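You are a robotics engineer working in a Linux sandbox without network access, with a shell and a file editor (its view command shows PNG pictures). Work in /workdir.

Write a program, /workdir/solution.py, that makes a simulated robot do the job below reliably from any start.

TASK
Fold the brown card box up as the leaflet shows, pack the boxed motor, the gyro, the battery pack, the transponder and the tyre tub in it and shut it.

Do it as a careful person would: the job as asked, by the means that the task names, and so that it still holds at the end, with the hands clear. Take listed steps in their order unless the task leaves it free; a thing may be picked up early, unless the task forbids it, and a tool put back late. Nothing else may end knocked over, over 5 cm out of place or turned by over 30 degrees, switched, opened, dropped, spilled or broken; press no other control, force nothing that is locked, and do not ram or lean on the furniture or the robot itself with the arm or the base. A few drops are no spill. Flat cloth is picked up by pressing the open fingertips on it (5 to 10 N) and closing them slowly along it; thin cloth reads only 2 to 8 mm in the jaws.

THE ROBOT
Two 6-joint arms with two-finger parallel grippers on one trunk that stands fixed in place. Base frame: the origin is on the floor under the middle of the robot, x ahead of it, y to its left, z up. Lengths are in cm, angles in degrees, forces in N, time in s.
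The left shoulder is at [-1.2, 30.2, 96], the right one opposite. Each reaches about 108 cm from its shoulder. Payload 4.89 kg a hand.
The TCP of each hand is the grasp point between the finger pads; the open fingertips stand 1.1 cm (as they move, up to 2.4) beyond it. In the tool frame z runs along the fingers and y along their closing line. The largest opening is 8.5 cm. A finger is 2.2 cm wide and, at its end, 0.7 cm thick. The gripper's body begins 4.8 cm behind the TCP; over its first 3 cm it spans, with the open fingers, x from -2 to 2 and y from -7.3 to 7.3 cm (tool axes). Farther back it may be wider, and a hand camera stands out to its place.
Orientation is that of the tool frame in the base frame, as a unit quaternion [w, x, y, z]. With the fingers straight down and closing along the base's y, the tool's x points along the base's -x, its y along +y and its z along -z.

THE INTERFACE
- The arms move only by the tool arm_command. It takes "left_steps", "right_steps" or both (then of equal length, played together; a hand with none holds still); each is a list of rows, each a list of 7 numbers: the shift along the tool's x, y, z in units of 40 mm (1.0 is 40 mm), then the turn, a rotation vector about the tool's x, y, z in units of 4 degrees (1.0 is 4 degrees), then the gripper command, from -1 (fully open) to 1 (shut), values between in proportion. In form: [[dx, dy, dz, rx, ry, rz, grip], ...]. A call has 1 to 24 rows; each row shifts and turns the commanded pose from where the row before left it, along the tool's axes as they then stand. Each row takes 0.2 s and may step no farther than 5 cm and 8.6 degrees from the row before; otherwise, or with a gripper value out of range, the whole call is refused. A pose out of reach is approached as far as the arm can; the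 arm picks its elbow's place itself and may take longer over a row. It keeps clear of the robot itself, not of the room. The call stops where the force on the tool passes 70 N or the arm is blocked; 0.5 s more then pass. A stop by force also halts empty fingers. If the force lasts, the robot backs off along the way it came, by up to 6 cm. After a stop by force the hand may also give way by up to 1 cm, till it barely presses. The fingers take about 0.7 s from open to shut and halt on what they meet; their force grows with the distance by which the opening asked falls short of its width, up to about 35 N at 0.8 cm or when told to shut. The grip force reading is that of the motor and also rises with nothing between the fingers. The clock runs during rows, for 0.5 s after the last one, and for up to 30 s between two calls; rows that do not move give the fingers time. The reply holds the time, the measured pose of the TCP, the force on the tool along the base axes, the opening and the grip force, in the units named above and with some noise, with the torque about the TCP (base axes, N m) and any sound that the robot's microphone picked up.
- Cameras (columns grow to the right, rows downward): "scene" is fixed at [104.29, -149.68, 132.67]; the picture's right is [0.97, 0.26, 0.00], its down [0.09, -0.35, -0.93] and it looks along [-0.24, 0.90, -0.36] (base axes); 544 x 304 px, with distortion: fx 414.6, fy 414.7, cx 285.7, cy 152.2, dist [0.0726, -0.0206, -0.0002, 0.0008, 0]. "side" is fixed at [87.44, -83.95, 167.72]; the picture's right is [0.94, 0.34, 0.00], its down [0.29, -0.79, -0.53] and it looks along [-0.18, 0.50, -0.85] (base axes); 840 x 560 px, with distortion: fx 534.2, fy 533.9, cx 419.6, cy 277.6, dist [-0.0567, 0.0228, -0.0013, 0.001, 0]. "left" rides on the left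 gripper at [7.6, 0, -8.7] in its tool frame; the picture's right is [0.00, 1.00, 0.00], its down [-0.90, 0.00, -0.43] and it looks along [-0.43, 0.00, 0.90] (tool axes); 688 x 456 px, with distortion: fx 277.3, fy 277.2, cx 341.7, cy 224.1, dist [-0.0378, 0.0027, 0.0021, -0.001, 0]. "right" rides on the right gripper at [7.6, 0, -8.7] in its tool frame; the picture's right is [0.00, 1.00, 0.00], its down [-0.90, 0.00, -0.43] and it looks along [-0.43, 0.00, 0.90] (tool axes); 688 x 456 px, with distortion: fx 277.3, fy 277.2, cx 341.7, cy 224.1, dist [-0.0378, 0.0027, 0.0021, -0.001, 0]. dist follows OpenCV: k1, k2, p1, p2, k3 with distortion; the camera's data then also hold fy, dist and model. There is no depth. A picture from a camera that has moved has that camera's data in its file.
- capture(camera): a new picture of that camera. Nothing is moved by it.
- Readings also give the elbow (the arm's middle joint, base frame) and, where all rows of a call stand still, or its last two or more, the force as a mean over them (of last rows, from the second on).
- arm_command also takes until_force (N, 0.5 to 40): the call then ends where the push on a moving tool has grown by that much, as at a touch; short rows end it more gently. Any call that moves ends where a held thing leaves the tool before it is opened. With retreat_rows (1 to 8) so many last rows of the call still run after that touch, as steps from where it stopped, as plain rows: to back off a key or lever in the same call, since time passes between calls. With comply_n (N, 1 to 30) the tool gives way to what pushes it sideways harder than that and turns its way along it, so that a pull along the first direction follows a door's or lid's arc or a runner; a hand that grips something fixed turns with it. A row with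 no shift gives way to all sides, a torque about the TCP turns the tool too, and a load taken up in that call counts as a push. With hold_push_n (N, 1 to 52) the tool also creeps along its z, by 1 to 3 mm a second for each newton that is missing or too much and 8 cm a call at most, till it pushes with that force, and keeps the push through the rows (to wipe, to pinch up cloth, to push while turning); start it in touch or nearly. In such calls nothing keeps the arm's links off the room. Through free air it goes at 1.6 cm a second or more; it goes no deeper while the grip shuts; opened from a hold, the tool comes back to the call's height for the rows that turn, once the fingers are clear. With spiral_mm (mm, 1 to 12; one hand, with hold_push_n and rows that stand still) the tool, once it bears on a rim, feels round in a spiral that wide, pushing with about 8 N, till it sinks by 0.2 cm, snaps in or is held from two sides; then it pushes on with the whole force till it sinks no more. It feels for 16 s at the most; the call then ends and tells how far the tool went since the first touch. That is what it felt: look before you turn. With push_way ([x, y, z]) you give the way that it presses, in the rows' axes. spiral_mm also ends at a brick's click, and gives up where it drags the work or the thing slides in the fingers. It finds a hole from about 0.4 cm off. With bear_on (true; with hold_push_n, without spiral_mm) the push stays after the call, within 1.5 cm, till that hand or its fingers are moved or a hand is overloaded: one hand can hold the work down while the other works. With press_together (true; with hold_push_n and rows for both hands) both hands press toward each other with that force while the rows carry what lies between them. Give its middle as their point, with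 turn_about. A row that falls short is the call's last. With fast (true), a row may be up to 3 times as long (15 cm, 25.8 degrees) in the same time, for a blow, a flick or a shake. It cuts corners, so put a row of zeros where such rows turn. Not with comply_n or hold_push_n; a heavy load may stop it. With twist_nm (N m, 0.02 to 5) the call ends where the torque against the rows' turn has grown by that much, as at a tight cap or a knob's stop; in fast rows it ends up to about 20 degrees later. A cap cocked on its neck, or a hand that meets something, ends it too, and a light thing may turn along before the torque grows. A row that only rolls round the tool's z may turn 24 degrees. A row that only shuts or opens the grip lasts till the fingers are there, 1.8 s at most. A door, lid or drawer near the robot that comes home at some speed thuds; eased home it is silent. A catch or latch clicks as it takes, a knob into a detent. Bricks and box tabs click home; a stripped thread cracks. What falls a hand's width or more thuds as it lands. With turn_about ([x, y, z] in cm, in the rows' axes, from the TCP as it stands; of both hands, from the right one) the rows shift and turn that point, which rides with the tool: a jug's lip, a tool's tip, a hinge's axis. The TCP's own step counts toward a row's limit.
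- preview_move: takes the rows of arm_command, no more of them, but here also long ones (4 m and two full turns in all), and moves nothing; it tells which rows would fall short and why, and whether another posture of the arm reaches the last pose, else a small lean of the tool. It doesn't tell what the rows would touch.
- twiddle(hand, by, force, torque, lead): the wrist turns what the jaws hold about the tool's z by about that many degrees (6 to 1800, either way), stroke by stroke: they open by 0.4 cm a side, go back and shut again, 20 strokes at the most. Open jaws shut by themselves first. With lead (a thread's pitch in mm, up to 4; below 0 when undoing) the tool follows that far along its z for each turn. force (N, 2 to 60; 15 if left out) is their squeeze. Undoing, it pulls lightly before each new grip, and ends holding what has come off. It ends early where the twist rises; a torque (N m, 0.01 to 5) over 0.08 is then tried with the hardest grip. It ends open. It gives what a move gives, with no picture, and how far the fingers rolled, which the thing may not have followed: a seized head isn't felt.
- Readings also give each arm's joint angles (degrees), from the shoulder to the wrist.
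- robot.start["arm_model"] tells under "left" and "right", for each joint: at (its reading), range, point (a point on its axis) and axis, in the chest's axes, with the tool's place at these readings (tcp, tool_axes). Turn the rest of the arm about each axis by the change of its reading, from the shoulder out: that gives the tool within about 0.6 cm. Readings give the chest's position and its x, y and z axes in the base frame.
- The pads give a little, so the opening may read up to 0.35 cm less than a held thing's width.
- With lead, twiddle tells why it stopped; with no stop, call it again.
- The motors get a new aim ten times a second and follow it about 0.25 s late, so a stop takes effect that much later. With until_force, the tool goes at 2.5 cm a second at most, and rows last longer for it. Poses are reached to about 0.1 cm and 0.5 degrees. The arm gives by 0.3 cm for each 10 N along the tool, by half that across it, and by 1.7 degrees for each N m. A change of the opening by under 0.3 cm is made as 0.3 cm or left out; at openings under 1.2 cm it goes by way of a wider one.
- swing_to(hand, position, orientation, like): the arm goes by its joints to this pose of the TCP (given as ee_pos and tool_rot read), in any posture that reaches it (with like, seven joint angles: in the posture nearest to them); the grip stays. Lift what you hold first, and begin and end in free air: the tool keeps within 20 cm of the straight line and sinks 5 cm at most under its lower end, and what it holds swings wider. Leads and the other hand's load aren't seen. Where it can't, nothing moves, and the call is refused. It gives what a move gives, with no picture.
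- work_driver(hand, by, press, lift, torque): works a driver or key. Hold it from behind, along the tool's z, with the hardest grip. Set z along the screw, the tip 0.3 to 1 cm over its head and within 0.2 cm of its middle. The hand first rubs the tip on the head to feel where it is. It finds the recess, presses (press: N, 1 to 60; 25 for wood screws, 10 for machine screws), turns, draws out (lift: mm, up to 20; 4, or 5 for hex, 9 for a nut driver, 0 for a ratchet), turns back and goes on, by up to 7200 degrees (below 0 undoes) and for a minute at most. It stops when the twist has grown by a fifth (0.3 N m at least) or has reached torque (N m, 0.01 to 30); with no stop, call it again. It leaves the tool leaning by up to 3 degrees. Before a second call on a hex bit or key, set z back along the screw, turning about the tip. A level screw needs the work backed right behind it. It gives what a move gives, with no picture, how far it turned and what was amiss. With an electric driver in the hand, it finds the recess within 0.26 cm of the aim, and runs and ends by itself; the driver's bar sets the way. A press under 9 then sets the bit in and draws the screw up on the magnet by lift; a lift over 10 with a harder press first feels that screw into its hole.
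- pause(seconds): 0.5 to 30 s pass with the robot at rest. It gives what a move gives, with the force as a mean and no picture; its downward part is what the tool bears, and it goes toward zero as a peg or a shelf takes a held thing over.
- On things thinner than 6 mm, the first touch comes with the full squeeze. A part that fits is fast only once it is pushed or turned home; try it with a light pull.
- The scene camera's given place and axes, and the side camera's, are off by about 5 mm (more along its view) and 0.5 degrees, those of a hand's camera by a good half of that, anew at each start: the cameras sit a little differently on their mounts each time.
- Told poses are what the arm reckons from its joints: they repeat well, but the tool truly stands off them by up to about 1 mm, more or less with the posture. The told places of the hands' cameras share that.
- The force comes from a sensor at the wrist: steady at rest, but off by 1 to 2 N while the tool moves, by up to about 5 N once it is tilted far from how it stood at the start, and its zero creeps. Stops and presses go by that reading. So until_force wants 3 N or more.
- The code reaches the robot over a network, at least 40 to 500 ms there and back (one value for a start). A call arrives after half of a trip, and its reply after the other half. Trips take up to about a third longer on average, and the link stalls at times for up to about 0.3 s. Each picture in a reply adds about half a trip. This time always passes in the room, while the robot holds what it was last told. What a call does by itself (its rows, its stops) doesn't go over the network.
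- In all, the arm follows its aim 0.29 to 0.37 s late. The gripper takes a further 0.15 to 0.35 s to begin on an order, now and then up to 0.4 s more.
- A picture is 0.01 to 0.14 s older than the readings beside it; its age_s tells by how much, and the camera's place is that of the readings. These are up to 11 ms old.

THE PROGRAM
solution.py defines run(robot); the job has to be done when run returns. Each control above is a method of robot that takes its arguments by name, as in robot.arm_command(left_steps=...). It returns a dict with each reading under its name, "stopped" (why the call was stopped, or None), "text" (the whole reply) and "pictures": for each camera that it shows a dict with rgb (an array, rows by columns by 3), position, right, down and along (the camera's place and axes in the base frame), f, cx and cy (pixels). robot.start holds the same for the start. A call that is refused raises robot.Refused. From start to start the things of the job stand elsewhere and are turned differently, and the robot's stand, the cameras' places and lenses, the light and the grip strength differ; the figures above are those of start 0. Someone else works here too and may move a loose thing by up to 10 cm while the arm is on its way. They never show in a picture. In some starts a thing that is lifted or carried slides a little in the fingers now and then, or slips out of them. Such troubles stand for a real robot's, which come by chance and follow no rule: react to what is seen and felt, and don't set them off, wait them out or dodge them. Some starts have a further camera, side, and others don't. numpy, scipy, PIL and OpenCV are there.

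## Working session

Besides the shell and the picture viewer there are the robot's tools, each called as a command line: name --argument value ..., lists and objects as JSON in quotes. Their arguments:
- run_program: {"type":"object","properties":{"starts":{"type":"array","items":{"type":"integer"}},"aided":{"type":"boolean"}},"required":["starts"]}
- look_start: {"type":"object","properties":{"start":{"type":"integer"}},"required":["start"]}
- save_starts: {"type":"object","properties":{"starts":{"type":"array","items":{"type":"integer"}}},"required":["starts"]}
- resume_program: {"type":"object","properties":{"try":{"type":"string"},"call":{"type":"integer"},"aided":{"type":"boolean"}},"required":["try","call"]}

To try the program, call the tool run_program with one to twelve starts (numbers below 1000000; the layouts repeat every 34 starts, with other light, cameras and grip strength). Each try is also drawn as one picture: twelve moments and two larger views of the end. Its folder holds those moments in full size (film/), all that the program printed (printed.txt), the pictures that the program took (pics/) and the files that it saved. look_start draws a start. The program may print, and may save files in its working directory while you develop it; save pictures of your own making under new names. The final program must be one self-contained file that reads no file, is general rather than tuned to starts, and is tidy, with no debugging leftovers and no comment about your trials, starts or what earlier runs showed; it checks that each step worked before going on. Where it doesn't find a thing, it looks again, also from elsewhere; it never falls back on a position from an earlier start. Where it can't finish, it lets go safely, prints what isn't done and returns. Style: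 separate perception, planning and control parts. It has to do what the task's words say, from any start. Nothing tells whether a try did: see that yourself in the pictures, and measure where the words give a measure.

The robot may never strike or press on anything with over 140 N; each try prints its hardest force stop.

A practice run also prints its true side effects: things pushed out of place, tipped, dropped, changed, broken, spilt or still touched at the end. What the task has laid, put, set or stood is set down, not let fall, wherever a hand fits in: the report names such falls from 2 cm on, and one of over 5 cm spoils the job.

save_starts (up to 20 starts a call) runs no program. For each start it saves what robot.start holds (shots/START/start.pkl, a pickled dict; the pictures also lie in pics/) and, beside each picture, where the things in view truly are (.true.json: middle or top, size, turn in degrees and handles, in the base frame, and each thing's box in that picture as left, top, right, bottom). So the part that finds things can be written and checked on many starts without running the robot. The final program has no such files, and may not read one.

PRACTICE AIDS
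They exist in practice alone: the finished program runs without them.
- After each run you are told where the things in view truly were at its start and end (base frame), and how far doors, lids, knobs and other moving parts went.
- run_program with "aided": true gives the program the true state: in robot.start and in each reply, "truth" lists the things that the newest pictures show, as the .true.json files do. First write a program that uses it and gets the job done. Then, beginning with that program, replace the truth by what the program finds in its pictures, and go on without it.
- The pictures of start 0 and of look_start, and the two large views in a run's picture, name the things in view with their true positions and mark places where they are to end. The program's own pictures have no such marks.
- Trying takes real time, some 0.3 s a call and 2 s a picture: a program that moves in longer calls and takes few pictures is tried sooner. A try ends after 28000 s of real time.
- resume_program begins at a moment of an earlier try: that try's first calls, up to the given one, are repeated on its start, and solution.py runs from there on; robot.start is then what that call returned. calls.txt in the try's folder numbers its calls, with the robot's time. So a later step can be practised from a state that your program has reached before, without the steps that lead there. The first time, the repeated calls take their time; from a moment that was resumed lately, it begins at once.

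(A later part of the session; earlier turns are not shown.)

```bash
cd /workdir; dev/mk.sh dev/w.py; python -c "import ast;ast.parse(open('solution.py').read())"; cat src/a_geometry.py src/b_box.py src/c_arm.py
```

```text
"""Folds the card box as its leaflet shows, packs the five parts in it and shuts it.

Lengths are in cm, angles in degrees and forces in N; poses are 4 x 4 matrices.
"""
import itertools
import re
from collections import Counter
from contextlib import suppress
from dataclasses import dataclass, field, replace
from functools import cache, cached_property

import cv2
import numpy as np
from scipy.optimize import least_squares
from scipy.spatial.transform import Rotation

X, Y, Z = np.eye(3)
HANDS = ("left", "right")


class Trouble(Exception):
    """A step that cannot be done or did not work."""


# ======================================================================================
# Geometry
# ======================================================================================

def sin(degrees):
    return np.sin(np.radians(degrees))


def cos(degrees):
    return np.cos(np.radians(degrees))


def bearing(vector):
    return float(np.degrees(np.arctan2(vector[1], vector[0])))


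def heading(degrees):
    return np.array([cos(degrees), sin(degrees), 0.0])


def wrapped(degrees, period=360.0):
    return (degrees + period / 2) % period - period / 2


def unit(vector):
    vector = np.asarray(vector, float)
    return vector / np.linalg.norm(vector)


def turn(axis, degrees):
    return cv2.Rodrigues(unit(axis) * np.radians(degrees))[0]


def pose(position, rotation=np.eye(3)):
    result = np.eye(4)
    result[:3, :3], result[:3, 3] = rotation, position
    return result


def swing(point, axis, degrees):
    """The motion that turns space about the line through point."""
    rotation = turn(axis, degrees)
    return pose(point - rotation @ point, rotation)


def frame(z, y):
    """The rotation with this z axis whose y axis lies nearest to y."""
    z = unit(z)
    y = unit(y - z * np.dot(y, z))
    return np.column_stack([np.cross(y, z), y, z])


def carry(motion, points):
    return np.asarray(points, float) @ motion[:3, :3].T + motion[:3, 3]


def shifted(place, by):
    return pose(place[:3, 3] + by, place[:3, :3])


def moved_on_table(place, change):
    """The place shifted along its own x and y, and turned about the upright."""
    return place @ pose((change[0], change[1], 0), turn(Z, change[2]))


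def border(corners, spacing):
    """Points along a polygon's sides, with the direction of the side at each."""
    corners = np.asarray(corners, float)
    points, directions = [], []
    for start, end in zip(corners, np.roll(corners, -1, 0)):
        count = max(1, round(np.linalg.norm(end - start) / spacing))
        points.append(start + np.outer((np.arange(count) + 0.5) / count, end - start))
        directions.append(np.tile(unit(end - start), (count, 1)))
    return np.concatenate(points), np.concatenate(directions)


def turn_between(start, end):
    """The rotation vector, in degrees and in the axes of start, that leads to end."""
    return np.degrees(Rotation.from_matrix(start[:3, :3].T @ end[:3, :3]).as_rotvec())


def gap(start, end):
    return np.linalg.norm(end[:3, 3] - start[:3, 3]), np.linalg.norm(turn_between(start, end))


def is_near(start, end, length, angle):
    return all(np.less(gap(start, end), (length, angle)))


def blend(start, end, share):
    rotation = Rotation.from_rotvec(np.radians(turn_between(start, end)) * share).as_matrix()
    return pose(start[:3, 3] + share * (end[:3, 3] - start[:3, 3]), start[:3, :3] @ rotation)


# ======================================================================================
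# Model of the box and of the parts
# ======================================================================================
# The box's frame lies on the table under the middle of its floor: y points to the lid and
# x to the right side. Panels are given as they lie in the flat blank.

CARD = 0.3
CREASE_HEIGHT = CARD / 2
SIDE_X, SIDE_EDGE = 9.65, 14.8
EAR_Y, EAR_END = 7.07, 13.05
WALL_Y, WALL_HEIGHT = 7.4, 5.12
TOP_Y, INNER_Y, INNER_END = 12.5, 13.2, 18.2
LID_Y, FLAP_Y, FLAP_END = 12.52, 26.3, 30.6
WING_X, WING_EDGE, WING_MIDDLE = 9.2, 13.6, 21.0


@dataclass
class Panel:
    """The panel hangs on its parent by a crease through hinge and lies beyond it toward outward."""
    parent: str
    hinge: np.ndarray
    outward: np.ndarray
    outline: list

    @cached_property
    def axis(self):
        return np.cross(self.outward, Z)

    @cached_property
    def rim(self):
        """Points along the outline, halfway through the card, with the outline's direction at each."""
        return border([(x, y, CREASE_HEIGHT) for x, y in self.outline], 0.6)

    @cached_property
    def free_rim(self):
        points, directions = self.rim
        free = (points - self.hinge) @ self.outward > 0.6
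        return points[free], directions[free]

    @cached_property
    def dots(self):
        """Points spread over the panel."""
        corners = np.float32(self.outline)
        spans = [np.linspace(low + 0.3, high - 0.3, 2 + int((high - low) / 3.5))
                 for low, high in zip(corners.min(0), corners.max(0))]
        return np.array([(x, y, CREASE_HEIGHT) for x, y in itertools.product(*spans)
                         if cv2.pointPolygonTest(corners, (float(x), float(y)), True) > 0.2])


def box_panels():
    def panel(parent, x, y, outward, outline):
        return Panel(parent, np.array([x, y, CREASE_HEIGHT]), outward, outline)

    def strip(half_width, start, end, end_half_width=None):
        last = end_half_width or half_width
        return [(-half_width, start), (half_width, start), (last, end), (-last, end)]

    panels = {
        "floor": panel(None, 0, 0, X, strip(SIDE_X, -WALL_Y, WALL_Y)),
        "front": panel("floor", 0, -WALL_Y, -Y, strip(SIDE_X, -WALL_Y, -TOP_Y)),
        "top": panel("front", 0, -TOP_Y, -Y, strip(9.35, -TOP_Y, -INNER_Y)),
        "inner": panel("top", 0, -INNER_Y, -Y, strip(9.35, -INNER_Y, -INNER_END, 9.1)),
        "back": panel("floor", 0, WALL_Y, Y, strip(SIDE_X, WALL_Y, LID_Y)),
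        "lid": panel("back", 0, LID_Y, Y, strip(WING_X, LID_Y, FLAP_Y)),
        "flap": panel("lid", 0, FLAP_Y, Y, strip(8.8, FLAP_Y, FLAP_END, 7.6)),
    }
    for side, sign in SIDES.items():
        panels[side] = panel("floor", sign * SIDE_X, 0, sign * X, [
            (sign * x, y) for x, y in ((SIDE_X, -EAR_Y), (SIDE_EDGE, -EAR_Y), (SIDE_EDGE, EAR_Y), (SIDE_X, EAR_Y))])
        for end, way in ENDS.items():
            panels[f"{side} {end} ear"] = panel(side, sign * SIDE_X, way * EAR_Y, way * Y, [
                (sign * x, way * y) for x, y in ((10.1, EAR_Y), (14.7, EAR_Y), (14.55, 11.1), (13.4, EAR_END),
                                                 (10.1, EAR_END))])
        panels[f"{side} wing"] = panel("lid", sign * WING_X, WING_MIDDLE, sign * X, [
            (sign * x, y) for x, y in ((WING_X, 12.9), (11.7, 14.5), (WING_EDGE, 17.8), (WING_EDGE, 24.05),
                                       (WING_X, 25.75))])
    return panels


SIDES = {"left": -1, "right": 1}
ENDS = {"front": -1, "back": 1}
PANELS = box_panels()


def hanging_on(name):
    """The panel and all that turn with it."""
    return [name] + [below for child, panel in PANELS.items() if panel.parent == name for below in hanging_on(child)]


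def sprung_back(folded):
    """The angle at which a crease rests after it was folded so far."""
    return max(0.0, 0.58 * (folded - 8))


@dataclass
class Box:
    """Where the box stands, how far each crease is folded, and the places, in its frame, of the parts in it."""
    place: np.ndarray
    folds: dict = field(default_factory=dict)
    load: dict = field(default_factory=dict)

    @property
    def is_locked(self):
        return self.folds.get("inner", 0) > 45

    def folded(self, folds):
        return replace(self, folds={**self.folds, **folds})

    def at(self, place):
        return replace(self, place=place)

    def dots(self):
        motions = self.motions()
        return np.concatenate([carry(motions[name], panel.dots) for name, panel in PANELS.items()])

    def rim(self):
        motions = self.motions()
        return np.concatenate([carry(motions[name], panel.rim[0][::2]) for name, panel in PANELS.items()])

    def motions(self):
        """For each panel, what takes it from the flat blank's axes to the base frame."""
        motions = {None: self.place}
        for name, panel in PANELS.items():
            motions[name] = motions[panel.parent] @ swing(panel.hinge, panel.axis, self.folds.get(name, 0.0))
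        return motions

    def blocks(self, without=()):
        motions = self.motions()
        return [block(motions[name], (*np.min(panel.outline, 0), 0), (*np.max(panel.outline, 0), CARD))
                for name, panel in PANELS.items() if name not in without]

    def load_blocks(self, without=None):
        return [part.block(self.place @ place) for part, place in self.load.items() if part != without]


@dataclass(frozen=True)
class Part:
    """A thing to pack: its length, width and height, the range of its hue and how vivid it is at least."""
    name: str
    size: tuple
    hues: tuple
    vividness: float
    is_round: bool = False

    @cached_property
    def corners(self):
        if self.is_round:
            foot = [self.size[0] / 2 * heading(angle) for angle in range(0, 360, 20)]
        else:
            foot = [np.multiply(self.size, (x, y, 0)) / 2 for x in (-1, 1) for y in (-1, 1)]
        return np.concatenate([foot, foot + self.size[2] * Z])

    @cached_property
    def waist(self):
        """Points round the part and in its middle, at half its height."""
        hull = cv2.convexHull(np.float32(self.corners[:, :2]))[:, 0]
        return np.array([(x, y, self.size[2] / 2) for x, y in [(0, 0), *hull, *border(hull, 1.0)[0]]])

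    def outline(self, grown):
        """Points round the part's foot, so far outside it."""
        if self.is_round:
            return np.array([(self.size[0] / 2 + grown) * heading(angle) for angle in range(0, 360, 15)])
        corner = np.multiply(self.size, 0.5) + grown
        return border(corner * [(1, 1, 0), (-1, 1, 0), (-1, -1, 0), (1, -1, 0)], 0.6)[0]

    def matched(self, place, like):
        """The same place, turned as near to like as the part's symmetry allows."""
        angle = 0.0 if self.is_round else wrapped(bearing(place[:3, 0]) - bearing(like[:3, 0]), 180)
        return pose(place[:3, 3], turn(Z, angle) @ like[:3, :3])

    def block(self, place):
        return block(place, self.corners.min(0), self.corners.max(0))


PARTS = (Part("boxed motor", (4.8, 3.0, 2.4), (182, 215), 0.65), Part("gyro", (4.2, 3.2, 2.0), (12, 37), 0.8),
         Part("battery pack", (5.0, 2.6, 2.5), (130, 181), 0.33), Part("transponder", (4.6, 2.8, 2.0), (230, 285), 0.45),
         Part("tyre tub", (4.4, 4.4, 2.3), (41, 66), 0.55, is_round=True))
# ======================================================================================
# Model of the arms and the room
# ======================================================================================

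TABLE_HEIGHT = 74.0
OPEN = 8.5
PAD_HALF_WIDTH, FINGER_THICKNESS = 1.1, 0.7
UPPER_ARM, FOREARM, SHOULDER_SHIFT, WRIST_SHIFT, WRIST_LINK, TOOL_LENGTH = 42.5, 39.2, 13.8, 13.35, 10.0, 24.21
MIRROR = {"left": -1.0, "right": 1.0}
SHOULDER = {"left": np.array([6.0, 42.0, 96.0]), "right": np.array([6.0, -42.0, 96.0])}
JOINT_LOW = np.array([-120.0, -70.0, 16.0, -55.0, 14.0, -171.0])
JOINT_HIGH = np.array([120.0, 100.0, 143.0, 262.0, 164.0, 171.0])
JOINT_SLACK = np.array([8.0, 8.0, 17.0, 8.0, 5.0, 3.0])
FINGER_BALLS, CAMERA_BALL = 4, 19
CAMERA_PLACE, CLEAR_SIGHT = np.array([7.6, 0.0, -8.7]), 11.5


def other(hand):
    return HANDS[1 - HANDS.index(hand)]


def tip_length(width):
    """How far the fingertips stand beyond the TCP at this opening."""
    return np.sqrt(5.715 ** 2 - (np.asarray(width) / 2 - 0.54) ** 2) - 3.25


@dataclass
class Waypoint:
    """A pose of the TCP with the opening of the fingers."""
    place: np.ndarray
    width: float

    def moved(self, motion):
        return Waypoint(motion @ self.place, self.width)

    def shifted(self, by):
        return Waypoint(shifted(self.place, by), self.width)

    def opened(self, width):
        return Waypoint(self.place, width)

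    def drawn_back(self, by):
        return self.shifted(-by * self.place[:3, 2])

    def rolled(self):
        """The same grip with the two fingers changed over."""
        return Waypoint(self.place @ pose(np.zeros(3), turn(Z, 180)), self.width)


def fingertip_at(point, along, closing, width, finger=0):
    """Puts the end of one pad (finger 1 or -1), or the middle between them (0), at a point."""
    rotation = frame(along, closing)
    return Waypoint(pose(point - rotation @ [0, finger * width / 2, tip_length(width)], rotation), width)


def refined_together(paths, step, angle):
    """Paths of one length, with waypoints added in step so that none lies farther than step or angle from the last."""
    results = [[path[0]] for path in paths]
    for index in range(len(paths[0]) - 1):
        legs = [path[index:index + 2] for path in paths]
        count = int(np.max([np.divide(gap(start.place, end.place), (step, angle)) for start, end in legs]) - 1e-6) + 1
        for result, (start, end) in zip(results, legs):
            result += [Waypoint(blend(start.place, end.place, share), start.width + share * (end.width - start.width))
                       for share in np.arange(1, count) / count] + [end]
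    return results


def refined(path, step, angle):
    return refined_together([path], step, angle)[0]


def arm_plane(hand, swivel):
    """The way that the arm points, and the way from it to the robot's middle."""
    angle = MIRROR[hand] * swivel
    zero = np.zeros_like(angle)
    return (np.stack([cos(angle), sin(angle), zero], -1),
            MIRROR[hand] * np.stack([-sin(angle), cos(angle), zero], -1))


def arm_chain(hand, joints):
    """Points and directions along the arm, and the TCP's poses, for rows of six joint angles."""
    out, inward = arm_plane(hand, joints[:, 0])

    def pointing(angle):
        return out * sin(angle)[:, None] + Z * cos(angle)[:, None]

    pitch = joints[:, 1] + joints[:, 2] - joints[:, 3] + 90
    link = pointing(pitch)
    elbow = SHOULDER[hand] + UPPER_ARM * pointing(joints[:, 1])
    wrist = elbow + FOREARM * pointing(joints[:, 1] + joints[:, 2])
    along = pointing(pitch + 90) * sin(joints[:, 4:5]) + inward * cos(joints[:, 4:5])
    roll = MIRROR[hand] * joints[:, 5:6]
    x_axis = -link * cos(roll) - np.cross(along, link) * sin(roll)
    places = np.tile(np.eye(4), (len(joints), 1, 1))
    places[:, :3, :3] = np.stack([x_axis, np.cross(along, x_axis), along], -1)
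    places[:, :3, 3] = wrist + WRIST_SHIFT * inward + WRIST_LINK * link + TOOL_LENGTH * along
    return elbow, wrist, inward, link, places


def joints_for(hand, places, slack=0.0):
    """Joint angles for poses of the TCP; rows of NaN where the arm cannot work in comfort, or with slack 1, at all."""
    places = np.asarray(places)
    along = places[:, :3, 2]
    centre = places[:, :3, 3] - TOOL_LENGTH * along - SHOULDER[hand]
    with np.errstate(invalid="ignore"):
        aside = np.arcsin(WRIST_SHIFT / np.hypot(centre[:, 0], centre[:, 1]))
        swivel = np.degrees(MIRROR[hand] * np.arctan2(centre[:, 1], centre[:, 0]) - aside)
        out, inward = arm_plane(hand, swivel)
        pitch = np.degrees(np.arctan2((along * out).sum(1), along[:, 2])) - 90
        link = out * sin(pitch)[:, None] + Z * cos(pitch)[:, None]
        wrist = centre - WRIST_LINK * link
        ahead, above = (wrist * out).sum(1), wrist[:, 2]
        straightness = (ahead ** 2 + above ** 2 - UPPER_ARM ** 2 - FOREARM ** 2) / (2 * UPPER_ARM * FOREARM)
        elbow = np.degrees(np.arccos(np.where(straightness < 1.04, np.minimum(straightness, 1), np.nan)))
        lift = np.degrees(np.arctan2(ahead, above)
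                          - np.arctan2(FOREARM * sin(elbow), UPPER_ARM + FOREARM * cos(elbow)))
        x_axis = places[:, :3, 0]
        roll = np.arctan2(-(x_axis * np.cross(along, link)).sum(1), -(x_axis * link).sum(1))
        joints = np.stack([swivel, lift, elbow, (lift + elbow - pitch + 166.5) % 360 - 76.5,
                           np.degrees(np.arccos((along * inward).sum(1))),
                           MIRROR[hand] * np.degrees(roll)], -1)
        spare = np.minimum(joints - JOINT_LOW, JOINT_HIGH - joints) + slack * JOINT_SLACK
        fine = (spare > 0).all(1) & (ahead > 20 - 2 * slack)
    joints[~fine] = np.nan
    return joints


def gripper_balls(widths):
    """Balls in the tool frame that cover the gripper and its camera; the fingers come first."""
    half, tip = widths / 2, tip_length(widths)
    knuckle, crank = (half + 1.7, tip - 5.2), (5.6 + 0.24 * half, -6.4 - 0.56 * half)
    paired = [(half + 0.5, tip - 1.0, 1.15), (half + 0.9, tip - 3.0, 1.4), (*knuckle, 1.7), (*crank, 1.3),
              ((knuckle[0] + crank[0]) / 2, (knuckle[1] + crank[1]) / 2, 1.5), (2.0, -7.2, 2.4)]
    balls = [(0, side * y, z, radius) for y, z, radius in paired for side in (1, -1)]
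    balls += [(0, 0, z, 4.1) for z in (-11.5, -15.0, -19.5, -24.2, -28.0)]
    balls += [(-4.4, 0, -10.3, 2.6), (5.2, 0, -11.3, 1.4), (8.3, 0, -10.0, 2.3)]
    centres = np.stack([np.stack(np.broadcast_arrays(widths, *ball[:3])[1:], -1) for ball in balls], 1)
    return centres, np.array([ball[3] for ball in balls])


def arm_balls(hand, joints, widths):
    """Centres (postures x balls x 3) and radii of balls that cover the whole arm."""
    elbow, wrist, inward, link, places = arm_chain(hand, joints)
    local, radii = gripper_balls(np.broadcast_to(np.asarray(widths, float), len(joints)))
    gripper = np.einsum("nij,nkj->nki", places[:, :3, :3], local) + places[:, None, :3, 3]
    shoulder = np.broadcast_to(SHOULDER[hand], elbow.shape)
    links = [(wrist + WRIST_SHIFT * inward + at * link, 4.2) for at in (-2.5, 2.0, 6.0)]
    links += [(wrist + at * inward, 4.3) for at in (-2.5, 3.0, 8.0)]
    links += [(wrist + share * (elbow - wrist), 4.6) for share in np.arange(0.14, 0.9, 0.14)]
    links += [(elbow + at * inward, 6.4) for at in (0.0, 6.0, 12.5, 18.7)]
    links += [(elbow + share * (shoulder - elbow) + SHOULDER_SHIFT * inward, 6.2) for share in (0.2, 0.4, 0.6, 0.8, 1.0)]
    links += [(shoulder, 8.0), (shoulder - 10 * Z, 8.0)]
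    return (np.concatenate([gripper, np.stack([centre for centre, _ in links], 1)], 1),
            np.concatenate([radii, [radius for _, radius in links]]))


def block(place, low, high):
    """A cuboid given by two corners in the axes of place: its middle's pose and its half sizes."""
    low, high = np.asarray(low, float), np.asarray(high, float)
    return place @ pose((low + high) / 2), np.abs(high - low) / 2


def block_clearance(balls, blocks):
    """For each posture, the least distance between its balls and the blocks."""
    centres, radii = balls
    least = np.full(len(centres), np.inf)
    for place, half in blocks:
        outside = np.maximum(np.abs((centres - place[:3, 3]) @ place[:3, :3]) - half, 0)
        least = np.minimum(least, (np.sqrt((outside ** 2).sum(-1)) - radii).min(1))
    return least


def ball_clearance(balls, others):
    """For each posture, the least distance between its balls and all postures of the others."""
    centres, radii = balls
    far, far_radii = others[0].reshape(-1, 3), np.tile(others[1], len(others[0]))
    least = []
    for part in np.array_split(centres, 1 + centres.size * len(far) // 6_000_000):
        squares = (part ** 2).sum(-1)[..., None] + (far ** 2).sum(-1) - 2 * part @ far.T
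        least.append(((np.sqrt(np.maximum(squares, 0)) - far_radii).min(2) - radii).min(1))
    return np.concatenate(least)


CHEST = block(np.eye(4), (-11, -57, 60), (20, 57, 79.8))
MAST = block(np.eye(4), (-11, -2.3, 60), (-6.2, 2.3, 150))
HEAD = block(np.eye(4), (-15, -8, 149), (4, 8, 162))


@dataclass
class Room:
    """The table's frame has its origin at a front corner, x along the front edge and y toward the wall."""
    table: np.ndarray
    leaflet: np.ndarray

    LENGTH, DEPTH, WALL = 100.0, 50.0, 50.2
    LEAFLET_SIZE, LEAFLET_LEAN = (42.0, 30.4), 18.0

    @property
    def top(self):
        return self.table[2, 3]

    def inside(self, points):
        """How far points lie inside the rim of the table top."""
        x, y, _ = np.moveaxis(carry(np.linalg.inv(self.table), points), -1, 0)
        return np.minimum(np.minimum(x, self.LENGTH - x), np.minimum(y, self.DEPTH - y))

    def fixtures(self):
        width, height = self.LEAFLET_SIZE
        sheet = self.leaflet @ pose(np.zeros(3), turn(X, -self.LEAFLET_LEAN))
        return [block(self.table, (-150, self.WALL, -100), (250, self.WALL + 50, 200)),
                block(sheet, (-width / 2, 0, 0), (width / 2, 15, height))]

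    def slab(self):
        return block(self.table, (0, 0, -4), (self.LENGTH, self.DEPTH, 0))

    def clearance(self, balls):
        """The least distance of each posture from the wall, the leaflet, the table and the robot itself."""
        centres, radii = balls
        above_table = 3 * ((centres[:, FINGER_BALLS:, 2] - radii[FINGER_BALLS:]).min(1) - self.top)
        ends = [0, 1, CAMERA_BALL]
        own_shoulder = np.linalg.norm(centres[:, ends, None] - centres[:, None, -3:], axis=-1) - radii[ends, None] - radii[-3:]
        return np.minimum.reduce([above_table, block_clearance(balls, self.fixtures()), own_shoulder.min((1, 2)) - 1.5,
                                  block_clearance((centres[:, :-2], radii[:-2]), [CHEST, MAST, HEAD])])
```

run_program --starts '[623,624,625,626,627,628,629,630,631,632]' --aided true

```text
start 623: the program ran to its end; ended at 1675 s after 580 calls; force stops 0; side effects: none; picture: runs/107_start623/film.png
truly, at the start (base frame, cm): brown card box middle [72.3, 32.9, 74.1], turned 104.0 degrees; boxed motor middle [102.1, 21.6, 75.2], turned 38.0 degrees; brown card box inside top [72.2, 32.9, 74.3], turned 104.0 degrees; gyro middle [102.4, 51.8, 75.0], turned 118.0 degrees; battery pack middle [100.2, 41.8, 75.2], turned -46.0 degrees; transponder middle [34.1, 39.9, 75.0], turned -54.0 degrees; tyre tub middle [34.9, 23.9, 75.1], turned 136.0 degrees; brown card box right lid wing middle [50.5, 39.0, 74.1], turned to 0.0 degrees (shut 90.0, open 0.0); brown card box lid flap middle [44.7, 26.1, 74.1], turned to 0.0 degrees (shut 90.0, open 0.0); brown card box left lid wing middle [55.8, 17.4, 74.1], turned to 0.0 degrees (shut 90.0, open 0.0); brown card box lid middle [53.5, 28.2, 74.1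], turned to 0.0 degrees (shut 90.0, open 0.0); brown card box right back ear middle [59.7, 42.4, 74.1], turned to 0.0 degrees (shut 90.0, open 0.0); brown card box left back ear middle [65.6, 18.7, 74.1], turned to 0.0 degrees (shut 90.0, open 0.0); card box leaflet middle [70.0, 57.0, 88.5], turned 0.0 degrees; brown card box back wall middle [62.6, 30.5, 74.1], turned to -0.0 degrees (shut 90.0, open 0.0)
truly, at the end (base frame, cm): brown card box middle [60.5, 31.9, 74.1], turned 115.0 degrees; boxed motor middle [61.1, 36.9, 75.5], turned 26.0 degrees; brown card box inside top [60.3, 31.9, 74.3], turned 115.0 degrees; gyro middle [63.7, 31.9, 75.3], turned 25.0 degrees; battery pack middle [58.0, 29.7, 75.5], turned 27.0 degrees; transponder middle [55.9, 34.2, 75.3], turned 25.0 degrees; tyre tub middle [63.1, 26.4, 75.4], turned 145.0 degrees; brown card box lid middle [59.8, 31.6, 79.1], turned to 93.8 degrees (shut 90.0, open 0.0); brown card box wall top middle [66.9, 35.0, 79.3], turned to 89.3 degrees (shut 90.0, open 0.0); brown card box right lid wing middle [56.2, 39.9, 77.1], turned to 96.2 degrees (shut 90.0, open 0.0); brown card box right side middle [56.4, 40.7, 76.7], turned to 90.1 degrees (shut 90.0, open 0.0); brown card box right back ear middle [51.1, 35.1, 76.7], turned to 89.5 degrees (shut 90.0, open 0.0); brown card box right front ear middle [64.0, 41.0, 76.7], turned to 89.6 degrees (shut 90.0, open 0.0); brown card box lid flap middle [66.2, 34.6, 76.8], turned to 85.4 degrees (shut 90.0, open 0.0); brown card box inner wall middle [66.6, 34.8, 76.8], turned to 90.4 degrees (shut 90.0, open 0.0); brown card box back wall middle [53.7, 28.7, 76.7], turned to 87.6 degrees (shut 90.0, open 0.0)
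truly, parts that move: brown card box right lid wing turns from 90 (shut) to 0 (open) degrees: 0 at the start, 0 to 167.5 on the way, 96.2 at the end; brown card box lid flap turns from 90 (shut) to 0 (open) degrees: 0 at the start, -0.1 to 95.1 on the way, 85.4 at the end; brown card box left lid wing turns from 90 (shut) to 0 (open) degrees: 0 at the start, 0 to 167.6 on the way, 96.2 at the end; brown card box lid turns from 90 (shut) to 0 (open) degrees: 0 at the start, -0.6 to 93.8 on the way, 93.8 at the end; brown card box right back ear turns from 90 (shut) to 0 (open) degrees: 0 at the start, -40 to 165.1 on the way, 89.5 at the end; brown card box left back ear turns from 90 (shut) to 0 (open) degrees: 0 at the start, -35.1 to 164.9 on the way, 89.5 at the end; brown card box back wall turns from 90 (shut) to 0 (open) degrees: -0 at the start, -0.4 to 90.6 on the way, 87.6 at the end; brown card box inner wall turns from 90 (shut) to 0 (open) degrees: -0 at the start, -0 to 108.9 on the way, 90.4 at the end
[135] Mishap: the hands have no room to turn the right front ear in.
[139] Mishap: the hands have no room to turn the right front ear in.
[143] Mishap: the hands have no room to turn the right front ear in.
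[147] Mishap: the hands have no room to turn the right front ear in.
[580] The box is folded, packed and shut.

start 624: the program ran to its end; ended at 1885 s after 578 calls; force stops 0; side effects: none; picture: runs/107_start624/film.png
truly, at the start (base frame, cm): brown card box middle [78.4, -31.0, 74.1], turned 37.0 degrees; boxed motor middle [101.9, -46.9, 75.2], turned 93.0 degrees; brown card box inside top [78.3, -30.8, 74.3], turned 37.0 degrees; gyro middle [89.8, -53.5, 75.0], turned -132.0 degrees; battery pack middle [103.0, -36.4, 75.2], turned -38.0 degrees; transponder middle [64.5, 7.9, 75.0], turned 28.0 degrees; tyre tub middle [47.0, -9.0, 75.1], turned 129.0 degrees; brown card box lid flap middle [61.3, -8.2, 74.1], turned to 0.0 degrees (shut 90.0, open 0.0); brown card box left back ear middle [62.7, -30.4, 74.1], turned to 0.0 degrees (shut 90.0, open 0.0); brown card box left side middle [68.6, -38.3, 74.1], turned to 0.0 degrees (shut 90.0, open 0.0); brown card box left lid wing middle [57.6, -21.9, 74.1], turned to 0.0 degrees (shut 90.0, open 0.0); brown card box lid middle [66.7, -15.4, 74.1], turned to 0.0 degrees (shut 90.0, open 0.0); brown card box right lid wing middle [75.4, -8.5, 74.1], turned to 0.0 degrees (shut 90.0, open 0.0); card box leaflet middle [89.8, -9.1, 88.5], turned -45.0 degrees; brown card box left front ear middle [74.6, -46.3, 74.1], turned to -0.0 degrees (shut 90.0, open 0.0); brown card box back wall middle [72.4, -23.0, 74.1], turned to -0.0 degrees (shut 90.0, open 0.0)
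truly, at the end (base frame, cm): brown card box middle [65.3, -28.8, 74.1], turned 41.0 degrees; boxed motor middle [101.9, -46.9, 75.2], turned 93.0 degrees; brown card box inside top [65.2, -28.7, 74.3], turned 41.0 degrees; gyro middle [74.9, -35.3, 75.0], turned -48.0 degrees; battery pack middle [103.0, -36.4, 75.2], turned -38.0 degrees; transponder middle [64.5, 7.9, 75.0], turned 28.0 degrees; tyre tub middle [46.5, 7.8, 75.1], turned 130.0 degrees; brown card box wall top middle [69.9, -34.2, 79.3], turned to 83.9 degrees (shut 90.0, open 0.0); brown card box front wall middle [70.1, -34.4, 76.7], turned to 89.5 degrees (shut 90.0, open 0.0); brown card box inner wall middle [69.7, -33.9, 76.8], turned to 95.2 degrees (shut 90.0, open 0.0); brown card box right front ear middle [74.9, -29.8, 76.6], turned to 89.6 degrees (shut 90.0, open 0.0); brown card box left front ear middle [64.8, -38.6, 76.7], turned to 89.6 degrees (shut 90.0, open 0.0); brown card box right side middle [72.5, -22.6, 76.7], turned to 91.5 degrees (shut 90.0, open 0.0); brown card box left side middle [57.9, -35.1, 76.7], turned to 89.7 degrees (shut 90.0, open 0.0); brown card box right back ear middle [65.8, -19.2, 76.6], turned to 92.6 degrees (shut 90.0, open 0.0); brown card box left back ear middle [55.6, -28.0, 76.7], turned to 93.6 degrees (shut 90.0, open 0.0)
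truly, parts that move: brown card box lid flap turns from 90 (shut) to 0 (open) degrees: 0 at the start, 0 to 94.7 on the way, 56.3 at the end; brown card box left back ear turns from 90 (shut) to 0 (open) degrees: 0 at the start, -40 to 164.6 on the way, 93.6 at the end; brown card box left side turns from 90 (shut) to 0 (open) degrees: 0 at the start, 0 to 147.2 on the way, 89.7 at the end; brown card box left lid wing turns from 90 (shut) to 0 (open) degrees: 0 at the start, -0.2 to 167.7 on the way, 96.7 at the end; brown card box lid turns from 90 (shut) to 0 (open) degrees: 0 at the start, -0.1 to 0.2 on the way, -0.1 at the end; brown card box right lid wing turns from 90 (shut) to 0 (open) degrees: 0 at the start, 0 to 166.9 on the way, 96.5 at the end; brown card box left front ear turns from 90 (shut) to 0 (open) degrees: -0 at the start, -40.1 to 164.2 on the way, 89.6 at the end; brown card box back wall turns from 90 (shut) to 0 (open) degrees: -0 at the start, -0.2 to 0.4 on the way, 0 at the end
[14] Mishap: the fingers did not close on the tyre tub.
[410] Mishap: the part slipped out of the fingers.
[429] Mishap: the part cannot be set down in its place.
[458] Mishap: the part cannot be set down in its place.
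[477] Mishap: the part cannot be set down in its place.
[501] Mishap: the part cannot be set down in its place.
[525] Mishap: the part cannot be set down in its place.
[549] Mishap: the part cannot be set down in its place.
[577] Mishap: the part cannot be set down in its place.
[578] Stopped: no success in 8 tries. Not done: pack the boxed motor; pack the gyro; pack the battery pack; pack the transponder; pack the tyre tub; raise the lid; shut the box.

start 625: the program ran to its end; ended at 1450 s after 526 calls; force stops 0; side effects: none; picture: runs/107_start625/film.png
truly, at the start (base frame, cm): brown card box middle [76.0, -33.3, 74.1], turned 54.0 degrees; boxed motor middle [97.2, -45.2, 75.2], turned -145.0 degrees; brown card box inside top [75.8, -33.2, 74.3], turned 54.0 degrees; gyro middle [112.3, -44.5, 75.0], turned -150.0 degrees; battery pack middle [87.1, -55.5, 75.2], turned 71.0 degrees; transponder middle [50.0, -8.1, 75.0], turned -97.0 degrees; tyre tub middle [62.4, 9.8, 75.1], turned 113.0 degrees; brown card box right lid wing middle [66.5, -12.7, 74.1], turned to 0.0 degrees (shut 90.0, open 0.0); card box leaflet middle [89.8, -9.1, 88.5], turned -45.0 degrees; brown card box left side middle [68.8, -43.2, 74.1], turned to 0.0 degrees (shut 90.0, open 0.0); brown card box left back ear middle [60.8, -37.4, 74.1], turned to 0.0 degrees (shut 90.0, open 0.0); brown card box lid flap middle [52.9, -16.6, 74.1], turned to 0.0 degrees (shut 90.0, open 0.0); brown card box right back ear middle [75.1, -17.6, 74.1], turned to 0.0 degrees (shut 90.0, open 0.0); brown card box left front ear middle [76.9, -49.0, 74.1], turned to -0.0 degrees (shut 90.0, open 0.0); brown card box lid middle [60.2, -21.9, 74.1], turned to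 0.0 degrees (shut 90.0, open 0.0); brown card box left lid wing middle [53.5, -30.7, 74.1], turned to 0.0 degrees (shut 90.0, open 0.0)
truly, at the end (base frame, cm): brown card box middle [72.1, -29.3, 74.1], turned 44.0 degrees; boxed motor middle [72.7, -24.0, 75.5], turned 133.0 degrees; brown card box inside top [72.0, -29.2, 74.3], turned 44.0 degrees; gyro middle [73.0, -31.7, 75.3], turned 133.0 degrees; battery pack middle [77.2, -28.2, 75.5], turned 134.0 degrees; transponder middle [68.7, -27.7, 75.3], turned -47.0 degrees; tyre tub middle [67.5, -33.0, 75.4], turned 116.0 degrees; brown card box lid middle [71.6, -28.8, 79.0], turned to 94.4 degrees (shut 90.0, open 0.0); brown card box right lid wing middle [78.3, -22.7, 77.1], turned to 95.7 degrees (shut 90.0, open 0.0); brown card box wall top middle [77.0, -34.4, 79.3], turned to 89.7 degrees (shut 90.0, open 0.0); brown card box right side middle [79.1, -22.6, 76.7], turned to 89.6 degrees (shut 90.0, open 0.0); brown card box right back ear middle [72.1, -19.4, 76.7], turned to 89.7 degrees (shut 90.0, open 0.0); brown card box back wall middle [66.9, -23.9, 76.7], turned to 87.7 degrees (shut 90.0, open 0.0); brown card box right front ear middle [81.9, -29.7, 76.7], turned to 89.6 degrees (shut 90.0, open 0.0); brown card box lid flap middle [76.5, -33.8, 76.6], turned to 83.9 degrees (shut 90.0, open 0.0); brown card box inner wall middle [76.8, -34.2, 76.7], turned to 90.8 degrees (shut 90.0, open 0.0)
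truly, parts that move: brown card box right lid wing turns from 90 (shut) to 0 (open) degrees: 0 at the start, 0 to 166.7 on the way, 95.7 at the end; brown card box left side turns from 90 (shut) to 0 (open) degrees: 0 at the start, 0 to 146.8 on the way, 89.6 at the end; brown card box left back ear turns from 90 (shut) to 0 (open) degrees: 0 at the start, -37.7 to 165.3 on the way, 89.7 at the end; brown card box lid flap turns from 90 (shut) to 0 (open) degrees: 0 at the start, 0 to 94.8 on the way, 83.9 at the end; brown card box right back ear turns from 90 (shut) to 0 (open) degrees: 0 at the start, -34.3 to 166.5 on the way, 89.7 at the end; brown card box left front ear turns from 90 (shut) to 0 (open) degrees: -0 at the start, -37.8 to 163.9 on the way, 89.6 at the end; brown card box lid turns from 90 (shut) to 0 (open) degrees: 0 at the start, -0.6 to 94.4 on the way, 94.4 at the end; brown card box left lid wing turns from 90 (shut) to 0 (open) degrees: 0 at the start, -0.2 to 167.6 on the way, 96.2 at the end
[526] The box is folded, packed and shut.

start 626: the program ran to its end; ended at 1704 s after 552 calls; force stops 0; side effects: none; picture: runs/107_start626/film.png
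truly, at the start (base frame, cm): brown card box middle [77.4, -32.9, 74.1], turned 35.0 degrees; boxed motor middle [90.0, -57.1, 75.2], turned 110.0 degrees; brown card box inside top [77.3, -32.8, 74.3], turned 35.0 degrees; gyro middle [96.9, -48.7, 75.0], turned -167.0 degrees; battery pack middle [101.4, -41.6, 75.2], turned -79.0 degrees; transponder middle [48.2, -12.8, 75.0], turned -36.0 degrees; tyre tub middle [45.4, -4.2, 75.1], turned -106.0 degrees; brown card box lid flap middle [61.0, -9.7, 74.1], turned to 0.0 degrees (shut 90.0, open 0.0); brown card box lid middle [66.2, -17.1, 74.1], turned to 0.0 degrees (shut 90.0, open 0.0); brown card box left lid wing middle [57.0, -23.2, 74.1], turned to 0.0 degrees (shut 90.0, open 0.0); brown card box right lid wing middle [75.1, -10.4, 74.1], turned to 0.0 degrees (shut 90.0, open 0.0); brown card box back wall middle [71.7, -24.8, 74.1], turned to -0.0 degrees (shut 90.0, open 0.0); card box leaflet middle [89.8, -9.1, 88.5], turned -45.0 degrees; brown card box left back ear middle [61.7, -31.9, 74.1], turned to 0.0 degrees (shut 90.0, open 0.0); brown card box right back ear middle [81.7, -17.8, 74.1], turned to 0.0 degrees (shut 90.0, open 0.0); brown card box left side middle [67.5, -40.0, 74.1], turned to 0.0 degrees (shut 90.0, open 0.0)
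truly, at the end (base frame, cm): brown card box middle [67.0, -28.3, 74.1], turned 37.0 degrees; boxed motor middle [71.4, -28.1, 75.5], turned 127.0 degrees; brown card box inside top [66.9, -28.1, 74.3], turned 37.0 degrees; gyro middle [67.9, -23.4, 75.3], turned 128.0 degrees; battery pack middle [63.5, -26.6, 75.5], turned -53.0 degrees; transponder middle [67.2, -31.6, 75.3], turned -53.0 degrees; tyre tub middle [61.6, -31.4, 75.4], turned -109.0 degrees; brown card box lid middle [66.6, -27.7, 79.0], turned to 94.2 degrees (shut 90.0, open 0.0); brown card box wall top middle [71.3, -33.9, 79.3], turned to 87.7 degrees (shut 90.0, open 0.0); brown card box right lid wing middle [73.9, -22.5, 77.1], turned to 96.0 degrees (shut 90.0, open 0.0); brown card box right side middle [74.7, -22.4, 76.7], turned to 89.8 degrees (shut 90.0, open 0.0); brown card box right front ear middle [76.7, -29.9, 76.7], turned to 89.6 degrees (shut 90.0, open 0.0); brown card box lid flap middle [70.8, -33.3, 76.7], turned to 84.8 degrees (shut 90.0, open 0.0); brown card box inner wall middle [71.1, -33.7, 76.8], turned to 92.2 degrees (shut 90.0, open 0.0); brown card box right back ear middle [68.1, -18.5, 76.7], turned to 89.5 degrees (shut 90.0, open 0.0); brown card box front wall middle [71.5, -34.2, 76.7], turned to 89.5 degrees (shut 90.0, open 0.0)
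truly, parts that move: brown card box lid flap turns from 90 (shut) to 0 (open) degrees: 0 at the start, 0 to 96 on the way, 84.8 at the end; brown card box lid turns from 90 (shut) to 0 (open) degrees: 0 at the start, -0.6 to 94.2 on the way, 94.2 at the end; brown card box left lid wing turns from 90 (shut) to 0 (open) degrees: 0 at the start, 0 to 167.2 on the way, 95.6 at the end; brown card box right lid wing turns from 90 (shut) to 0 (open) degrees: 0 at the start, 0 to 167.6 on the way, 96 at the end; brown card box back wall turns from 90 (shut) to 0 (open) degrees: -0 at the start, -0.2 to 90.6 on the way, 87.7 at the end; brown card box left back ear turns from 90 (shut) to 0 (open) degrees: 0 at the start, -43.1 to 167.1 on the way, 89.5 at the end; brown card box right back ear turns from 90 (shut) to 0 (open) degrees: 0 at the start, -31.1 to 164.1 on the way, 89.5 at the end; brown card box left side turns from 90 (shut) to 0 (open) degrees: 0 at the start, 0 to 148.1 on the way, 90 at the end
[24] Mishap: the fingers did not close on the tyre tub.
[332] Mishap: the card has not stayed as it should on trying to fold the left wing up.
[552] The box is folded, packed and shut.

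start 627: the program ran to its end; ended at 1456 s after 487 calls; force stops 0; side effects: none; picture: runs/107_start627/film.png
truly, at the start (base frame, cm): brown card box middle [79.6, -30.3, 74.1], turned 47.0 degrees; boxed motor middle [89.3, -54.9, 75.2], turned 86.0 degrees; brown card box inside top [79.5, -30.1, 74.3], turned 47.0 degrees; gyro middle [102.9, -42.0, 75.0], turned 24.0 degrees; battery pack middle [97.4, -48.8, 75.2], turned 156.0 degrees; transponder middle [40.3, 4.0, 75.0], turned 22.0 degrees; tyre tub middle [47.7, -8.1, 75.1], turned -107.0 degrees; brown card box lid flap middle [58.9, -10.8, 74.1], turned to 0.0 degrees (shut 90.0, open 0.0); brown card box lid middle [65.4, -17.0, 74.1], turned to 0.0 degrees (shut 90.0, open 0.0); brown card box right lid wing middle [72.8, -8.6, 74.1], turned to 0.0 degrees (shut 90.0, open 0.0); brown card box left back ear middle [64.0, -32.4, 74.1], turned to 0.0 degrees (shut 90.0, open 0.0); brown card box left lid wing middle [57.6, -24.9, 74.1], turned to 0.0 degrees (shut 90.0, open 0.0); card box leaflet middle [88.2, -8.3, 88.5], turned -44.0 degrees; brown card box left side middle [71.3, -39.2, 74.1], turned to 0.0 degrees (shut 90.0, open 0.0); brown card box back wall middle [72.3, -23.4, 74.1], turned to -0.0 degrees (shut 90.0, open 0.0); brown card box right back ear middle [80.7, -14.6, 74.1], turned to 0.0 degrees (shut 90.0, open 0.0)
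truly, at the end (base frame, cm): brown card box middle [69.7, -30.8, 74.1], turned 47.0 degrees; boxed motor middle [70.3, -25.4, 75.5], turned 136.0 degrees; brown card box inside top [69.6, -30.7, 74.3], turned 47.0 degrees; gyro middle [66.3, -29.2, 75.3], turned -43.0 degrees; battery pack middle [74.2, -29.2, 75.5], turned 138.0 degrees; transponder middle [70.6, -33.2, 75.3], turned -43.0 degrees; tyre tub middle [65.4, -34.7, 75.4], turned -119.0 degrees; brown card box lid middle [69.2, -30.3, 79.1], turned to 93.5 degrees (shut 90.0, open 0.0); brown card box left lid wing middle [63.3, -37.1, 77.2], turned to 95.7 degrees (shut 90.0, open 0.0); brown card box wall top middle [74.9, -35.6, 79.3], turned to 87.3 degrees (shut 90.0, open 0.0); brown card box left side middle [63.1, -37.8, 76.7], turned to 89.8 degrees (shut 90.0, open 0.0); brown card box left back ear middle [59.9, -30.9, 76.7], turned to 89.5 degrees (shut 90.0, open 0.0); brown card box back wall middle [64.3, -25.6, 76.7], turned to 87.6 degrees (shut 90.0, open 0.0); brown card box left front ear middle [70.3, -40.5, 76.7], turned to 89.6 degrees (shut 90.0, open 0.0); brown card box lid flap middle [74.3, -35.1, 76.9], turned to 85.6 degrees (shut 90.0, open 0.0); brown card box inner wall middle [74.7, -35.4, 76.8], turned to 92.5 degrees (shut 90.0, open 0.0)
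truly, parts that move: brown card box lid flap turns from 90 (shut) to 0 (open) degrees: 0 at the start, 0 to 95.1 on the way, 85.6 at the end; brown card box lid turns from 90 (shut) to 0 (open) degrees: 0 at the start, -0.6 to 93.5 on the way, 93.5 at the end; brown card box right lid wing turns from 90 (shut) to 0 (open) degrees: 0 at the start, 0 to 166.3 on the way, 95.6 at the end; brown card box left back ear turns from 90 (shut) to 0 (open) degrees: 0 at the start, -44.5 to 162.4 on the way, 89.5 at the end; brown card box left lid wing turns from 90 (shut) to 0 (open) degrees: 0 at the start, 0 to 166.6 on the way, 95.7 at the end; brown card box left side turns from 90 (shut) to 0 (open) degrees: 0 at the start, 0 to 148.5 on the way, 89.8 at the end; brown card box back wall turns from 90 (shut) to 0 (open) degrees: -0 at the start, -0.2 to 90.6 on the way, 87.6 at the end; brown card box right back ear turns from 90 (shut) to 0 (open) degrees: 0 at the start, -34.7 to 165.6 on the way, 89.5 at the end
[409] Mishap: the fingers did not close on the transponder.
[487] The box is folded, packed and shut.

start 628: the program ran to its end; ended at 1517 s after 531 calls; force stops 1, the hardest at 70 N; side effects: none; picture: runs/107_start628/film.png
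truly, at the start (base frame, cm): brown card box middle [82.7, -24.1, 74.1], turned 36.0 degrees; boxed motor middle [99.9, -53.3, 75.2], turned 111.0 degrees; brown card box inside top [82.6, -24.0, 74.3], turned 36.0 degrees; gyro middle [104.4, -31.2, 75.0], turned 28.0 degrees; battery pack middle [96.3, -45.5, 75.2], turned -73.0 degrees; transponder middle [47.9, 0.0, 75.0], turned -21.0 degrees; tyre tub middle [63.1, 6.5, 75.1], turned 158.0 degrees; brown card box lid flap middle [65.9, -1.2, 74.1], turned to 0.0 degrees (shut 90.0, open 0.0); brown card box left side middle [72.9, -31.4, 74.1], turned to 0.0 degrees (shut 90.0, open 0.0); brown card box left lid wing middle [62.1, -14.8, 74.1], turned to 0.0 degrees (shut 90.0, open 0.0); brown card box left back ear middle [67.0, -23.3, 74.1], turned to 0.0 degrees (shut 90.0, open 0.0); brown card box lid middle [71.2, -8.5, 74.1], turned to 0.0 degrees (shut 90.0, open 0.0); brown card box left front ear middle [78.8, -39.4, 74.1], turned to -0.0 degrees (shut 90.0, open 0.0); brown card box right lid wing middle [80.0, -1.6, 74.1], turned to 0.0 degrees (shut 90.0, open 0.0); brown card box back wall middle [76.8, -16.1, 74.1], turned to -0.0 degrees (shut 90.0, open 0.0); brown card box front wall middle [88.6, -32.2, 74.1], turned to -0.0 degrees (shut 90.0, open 0.0)
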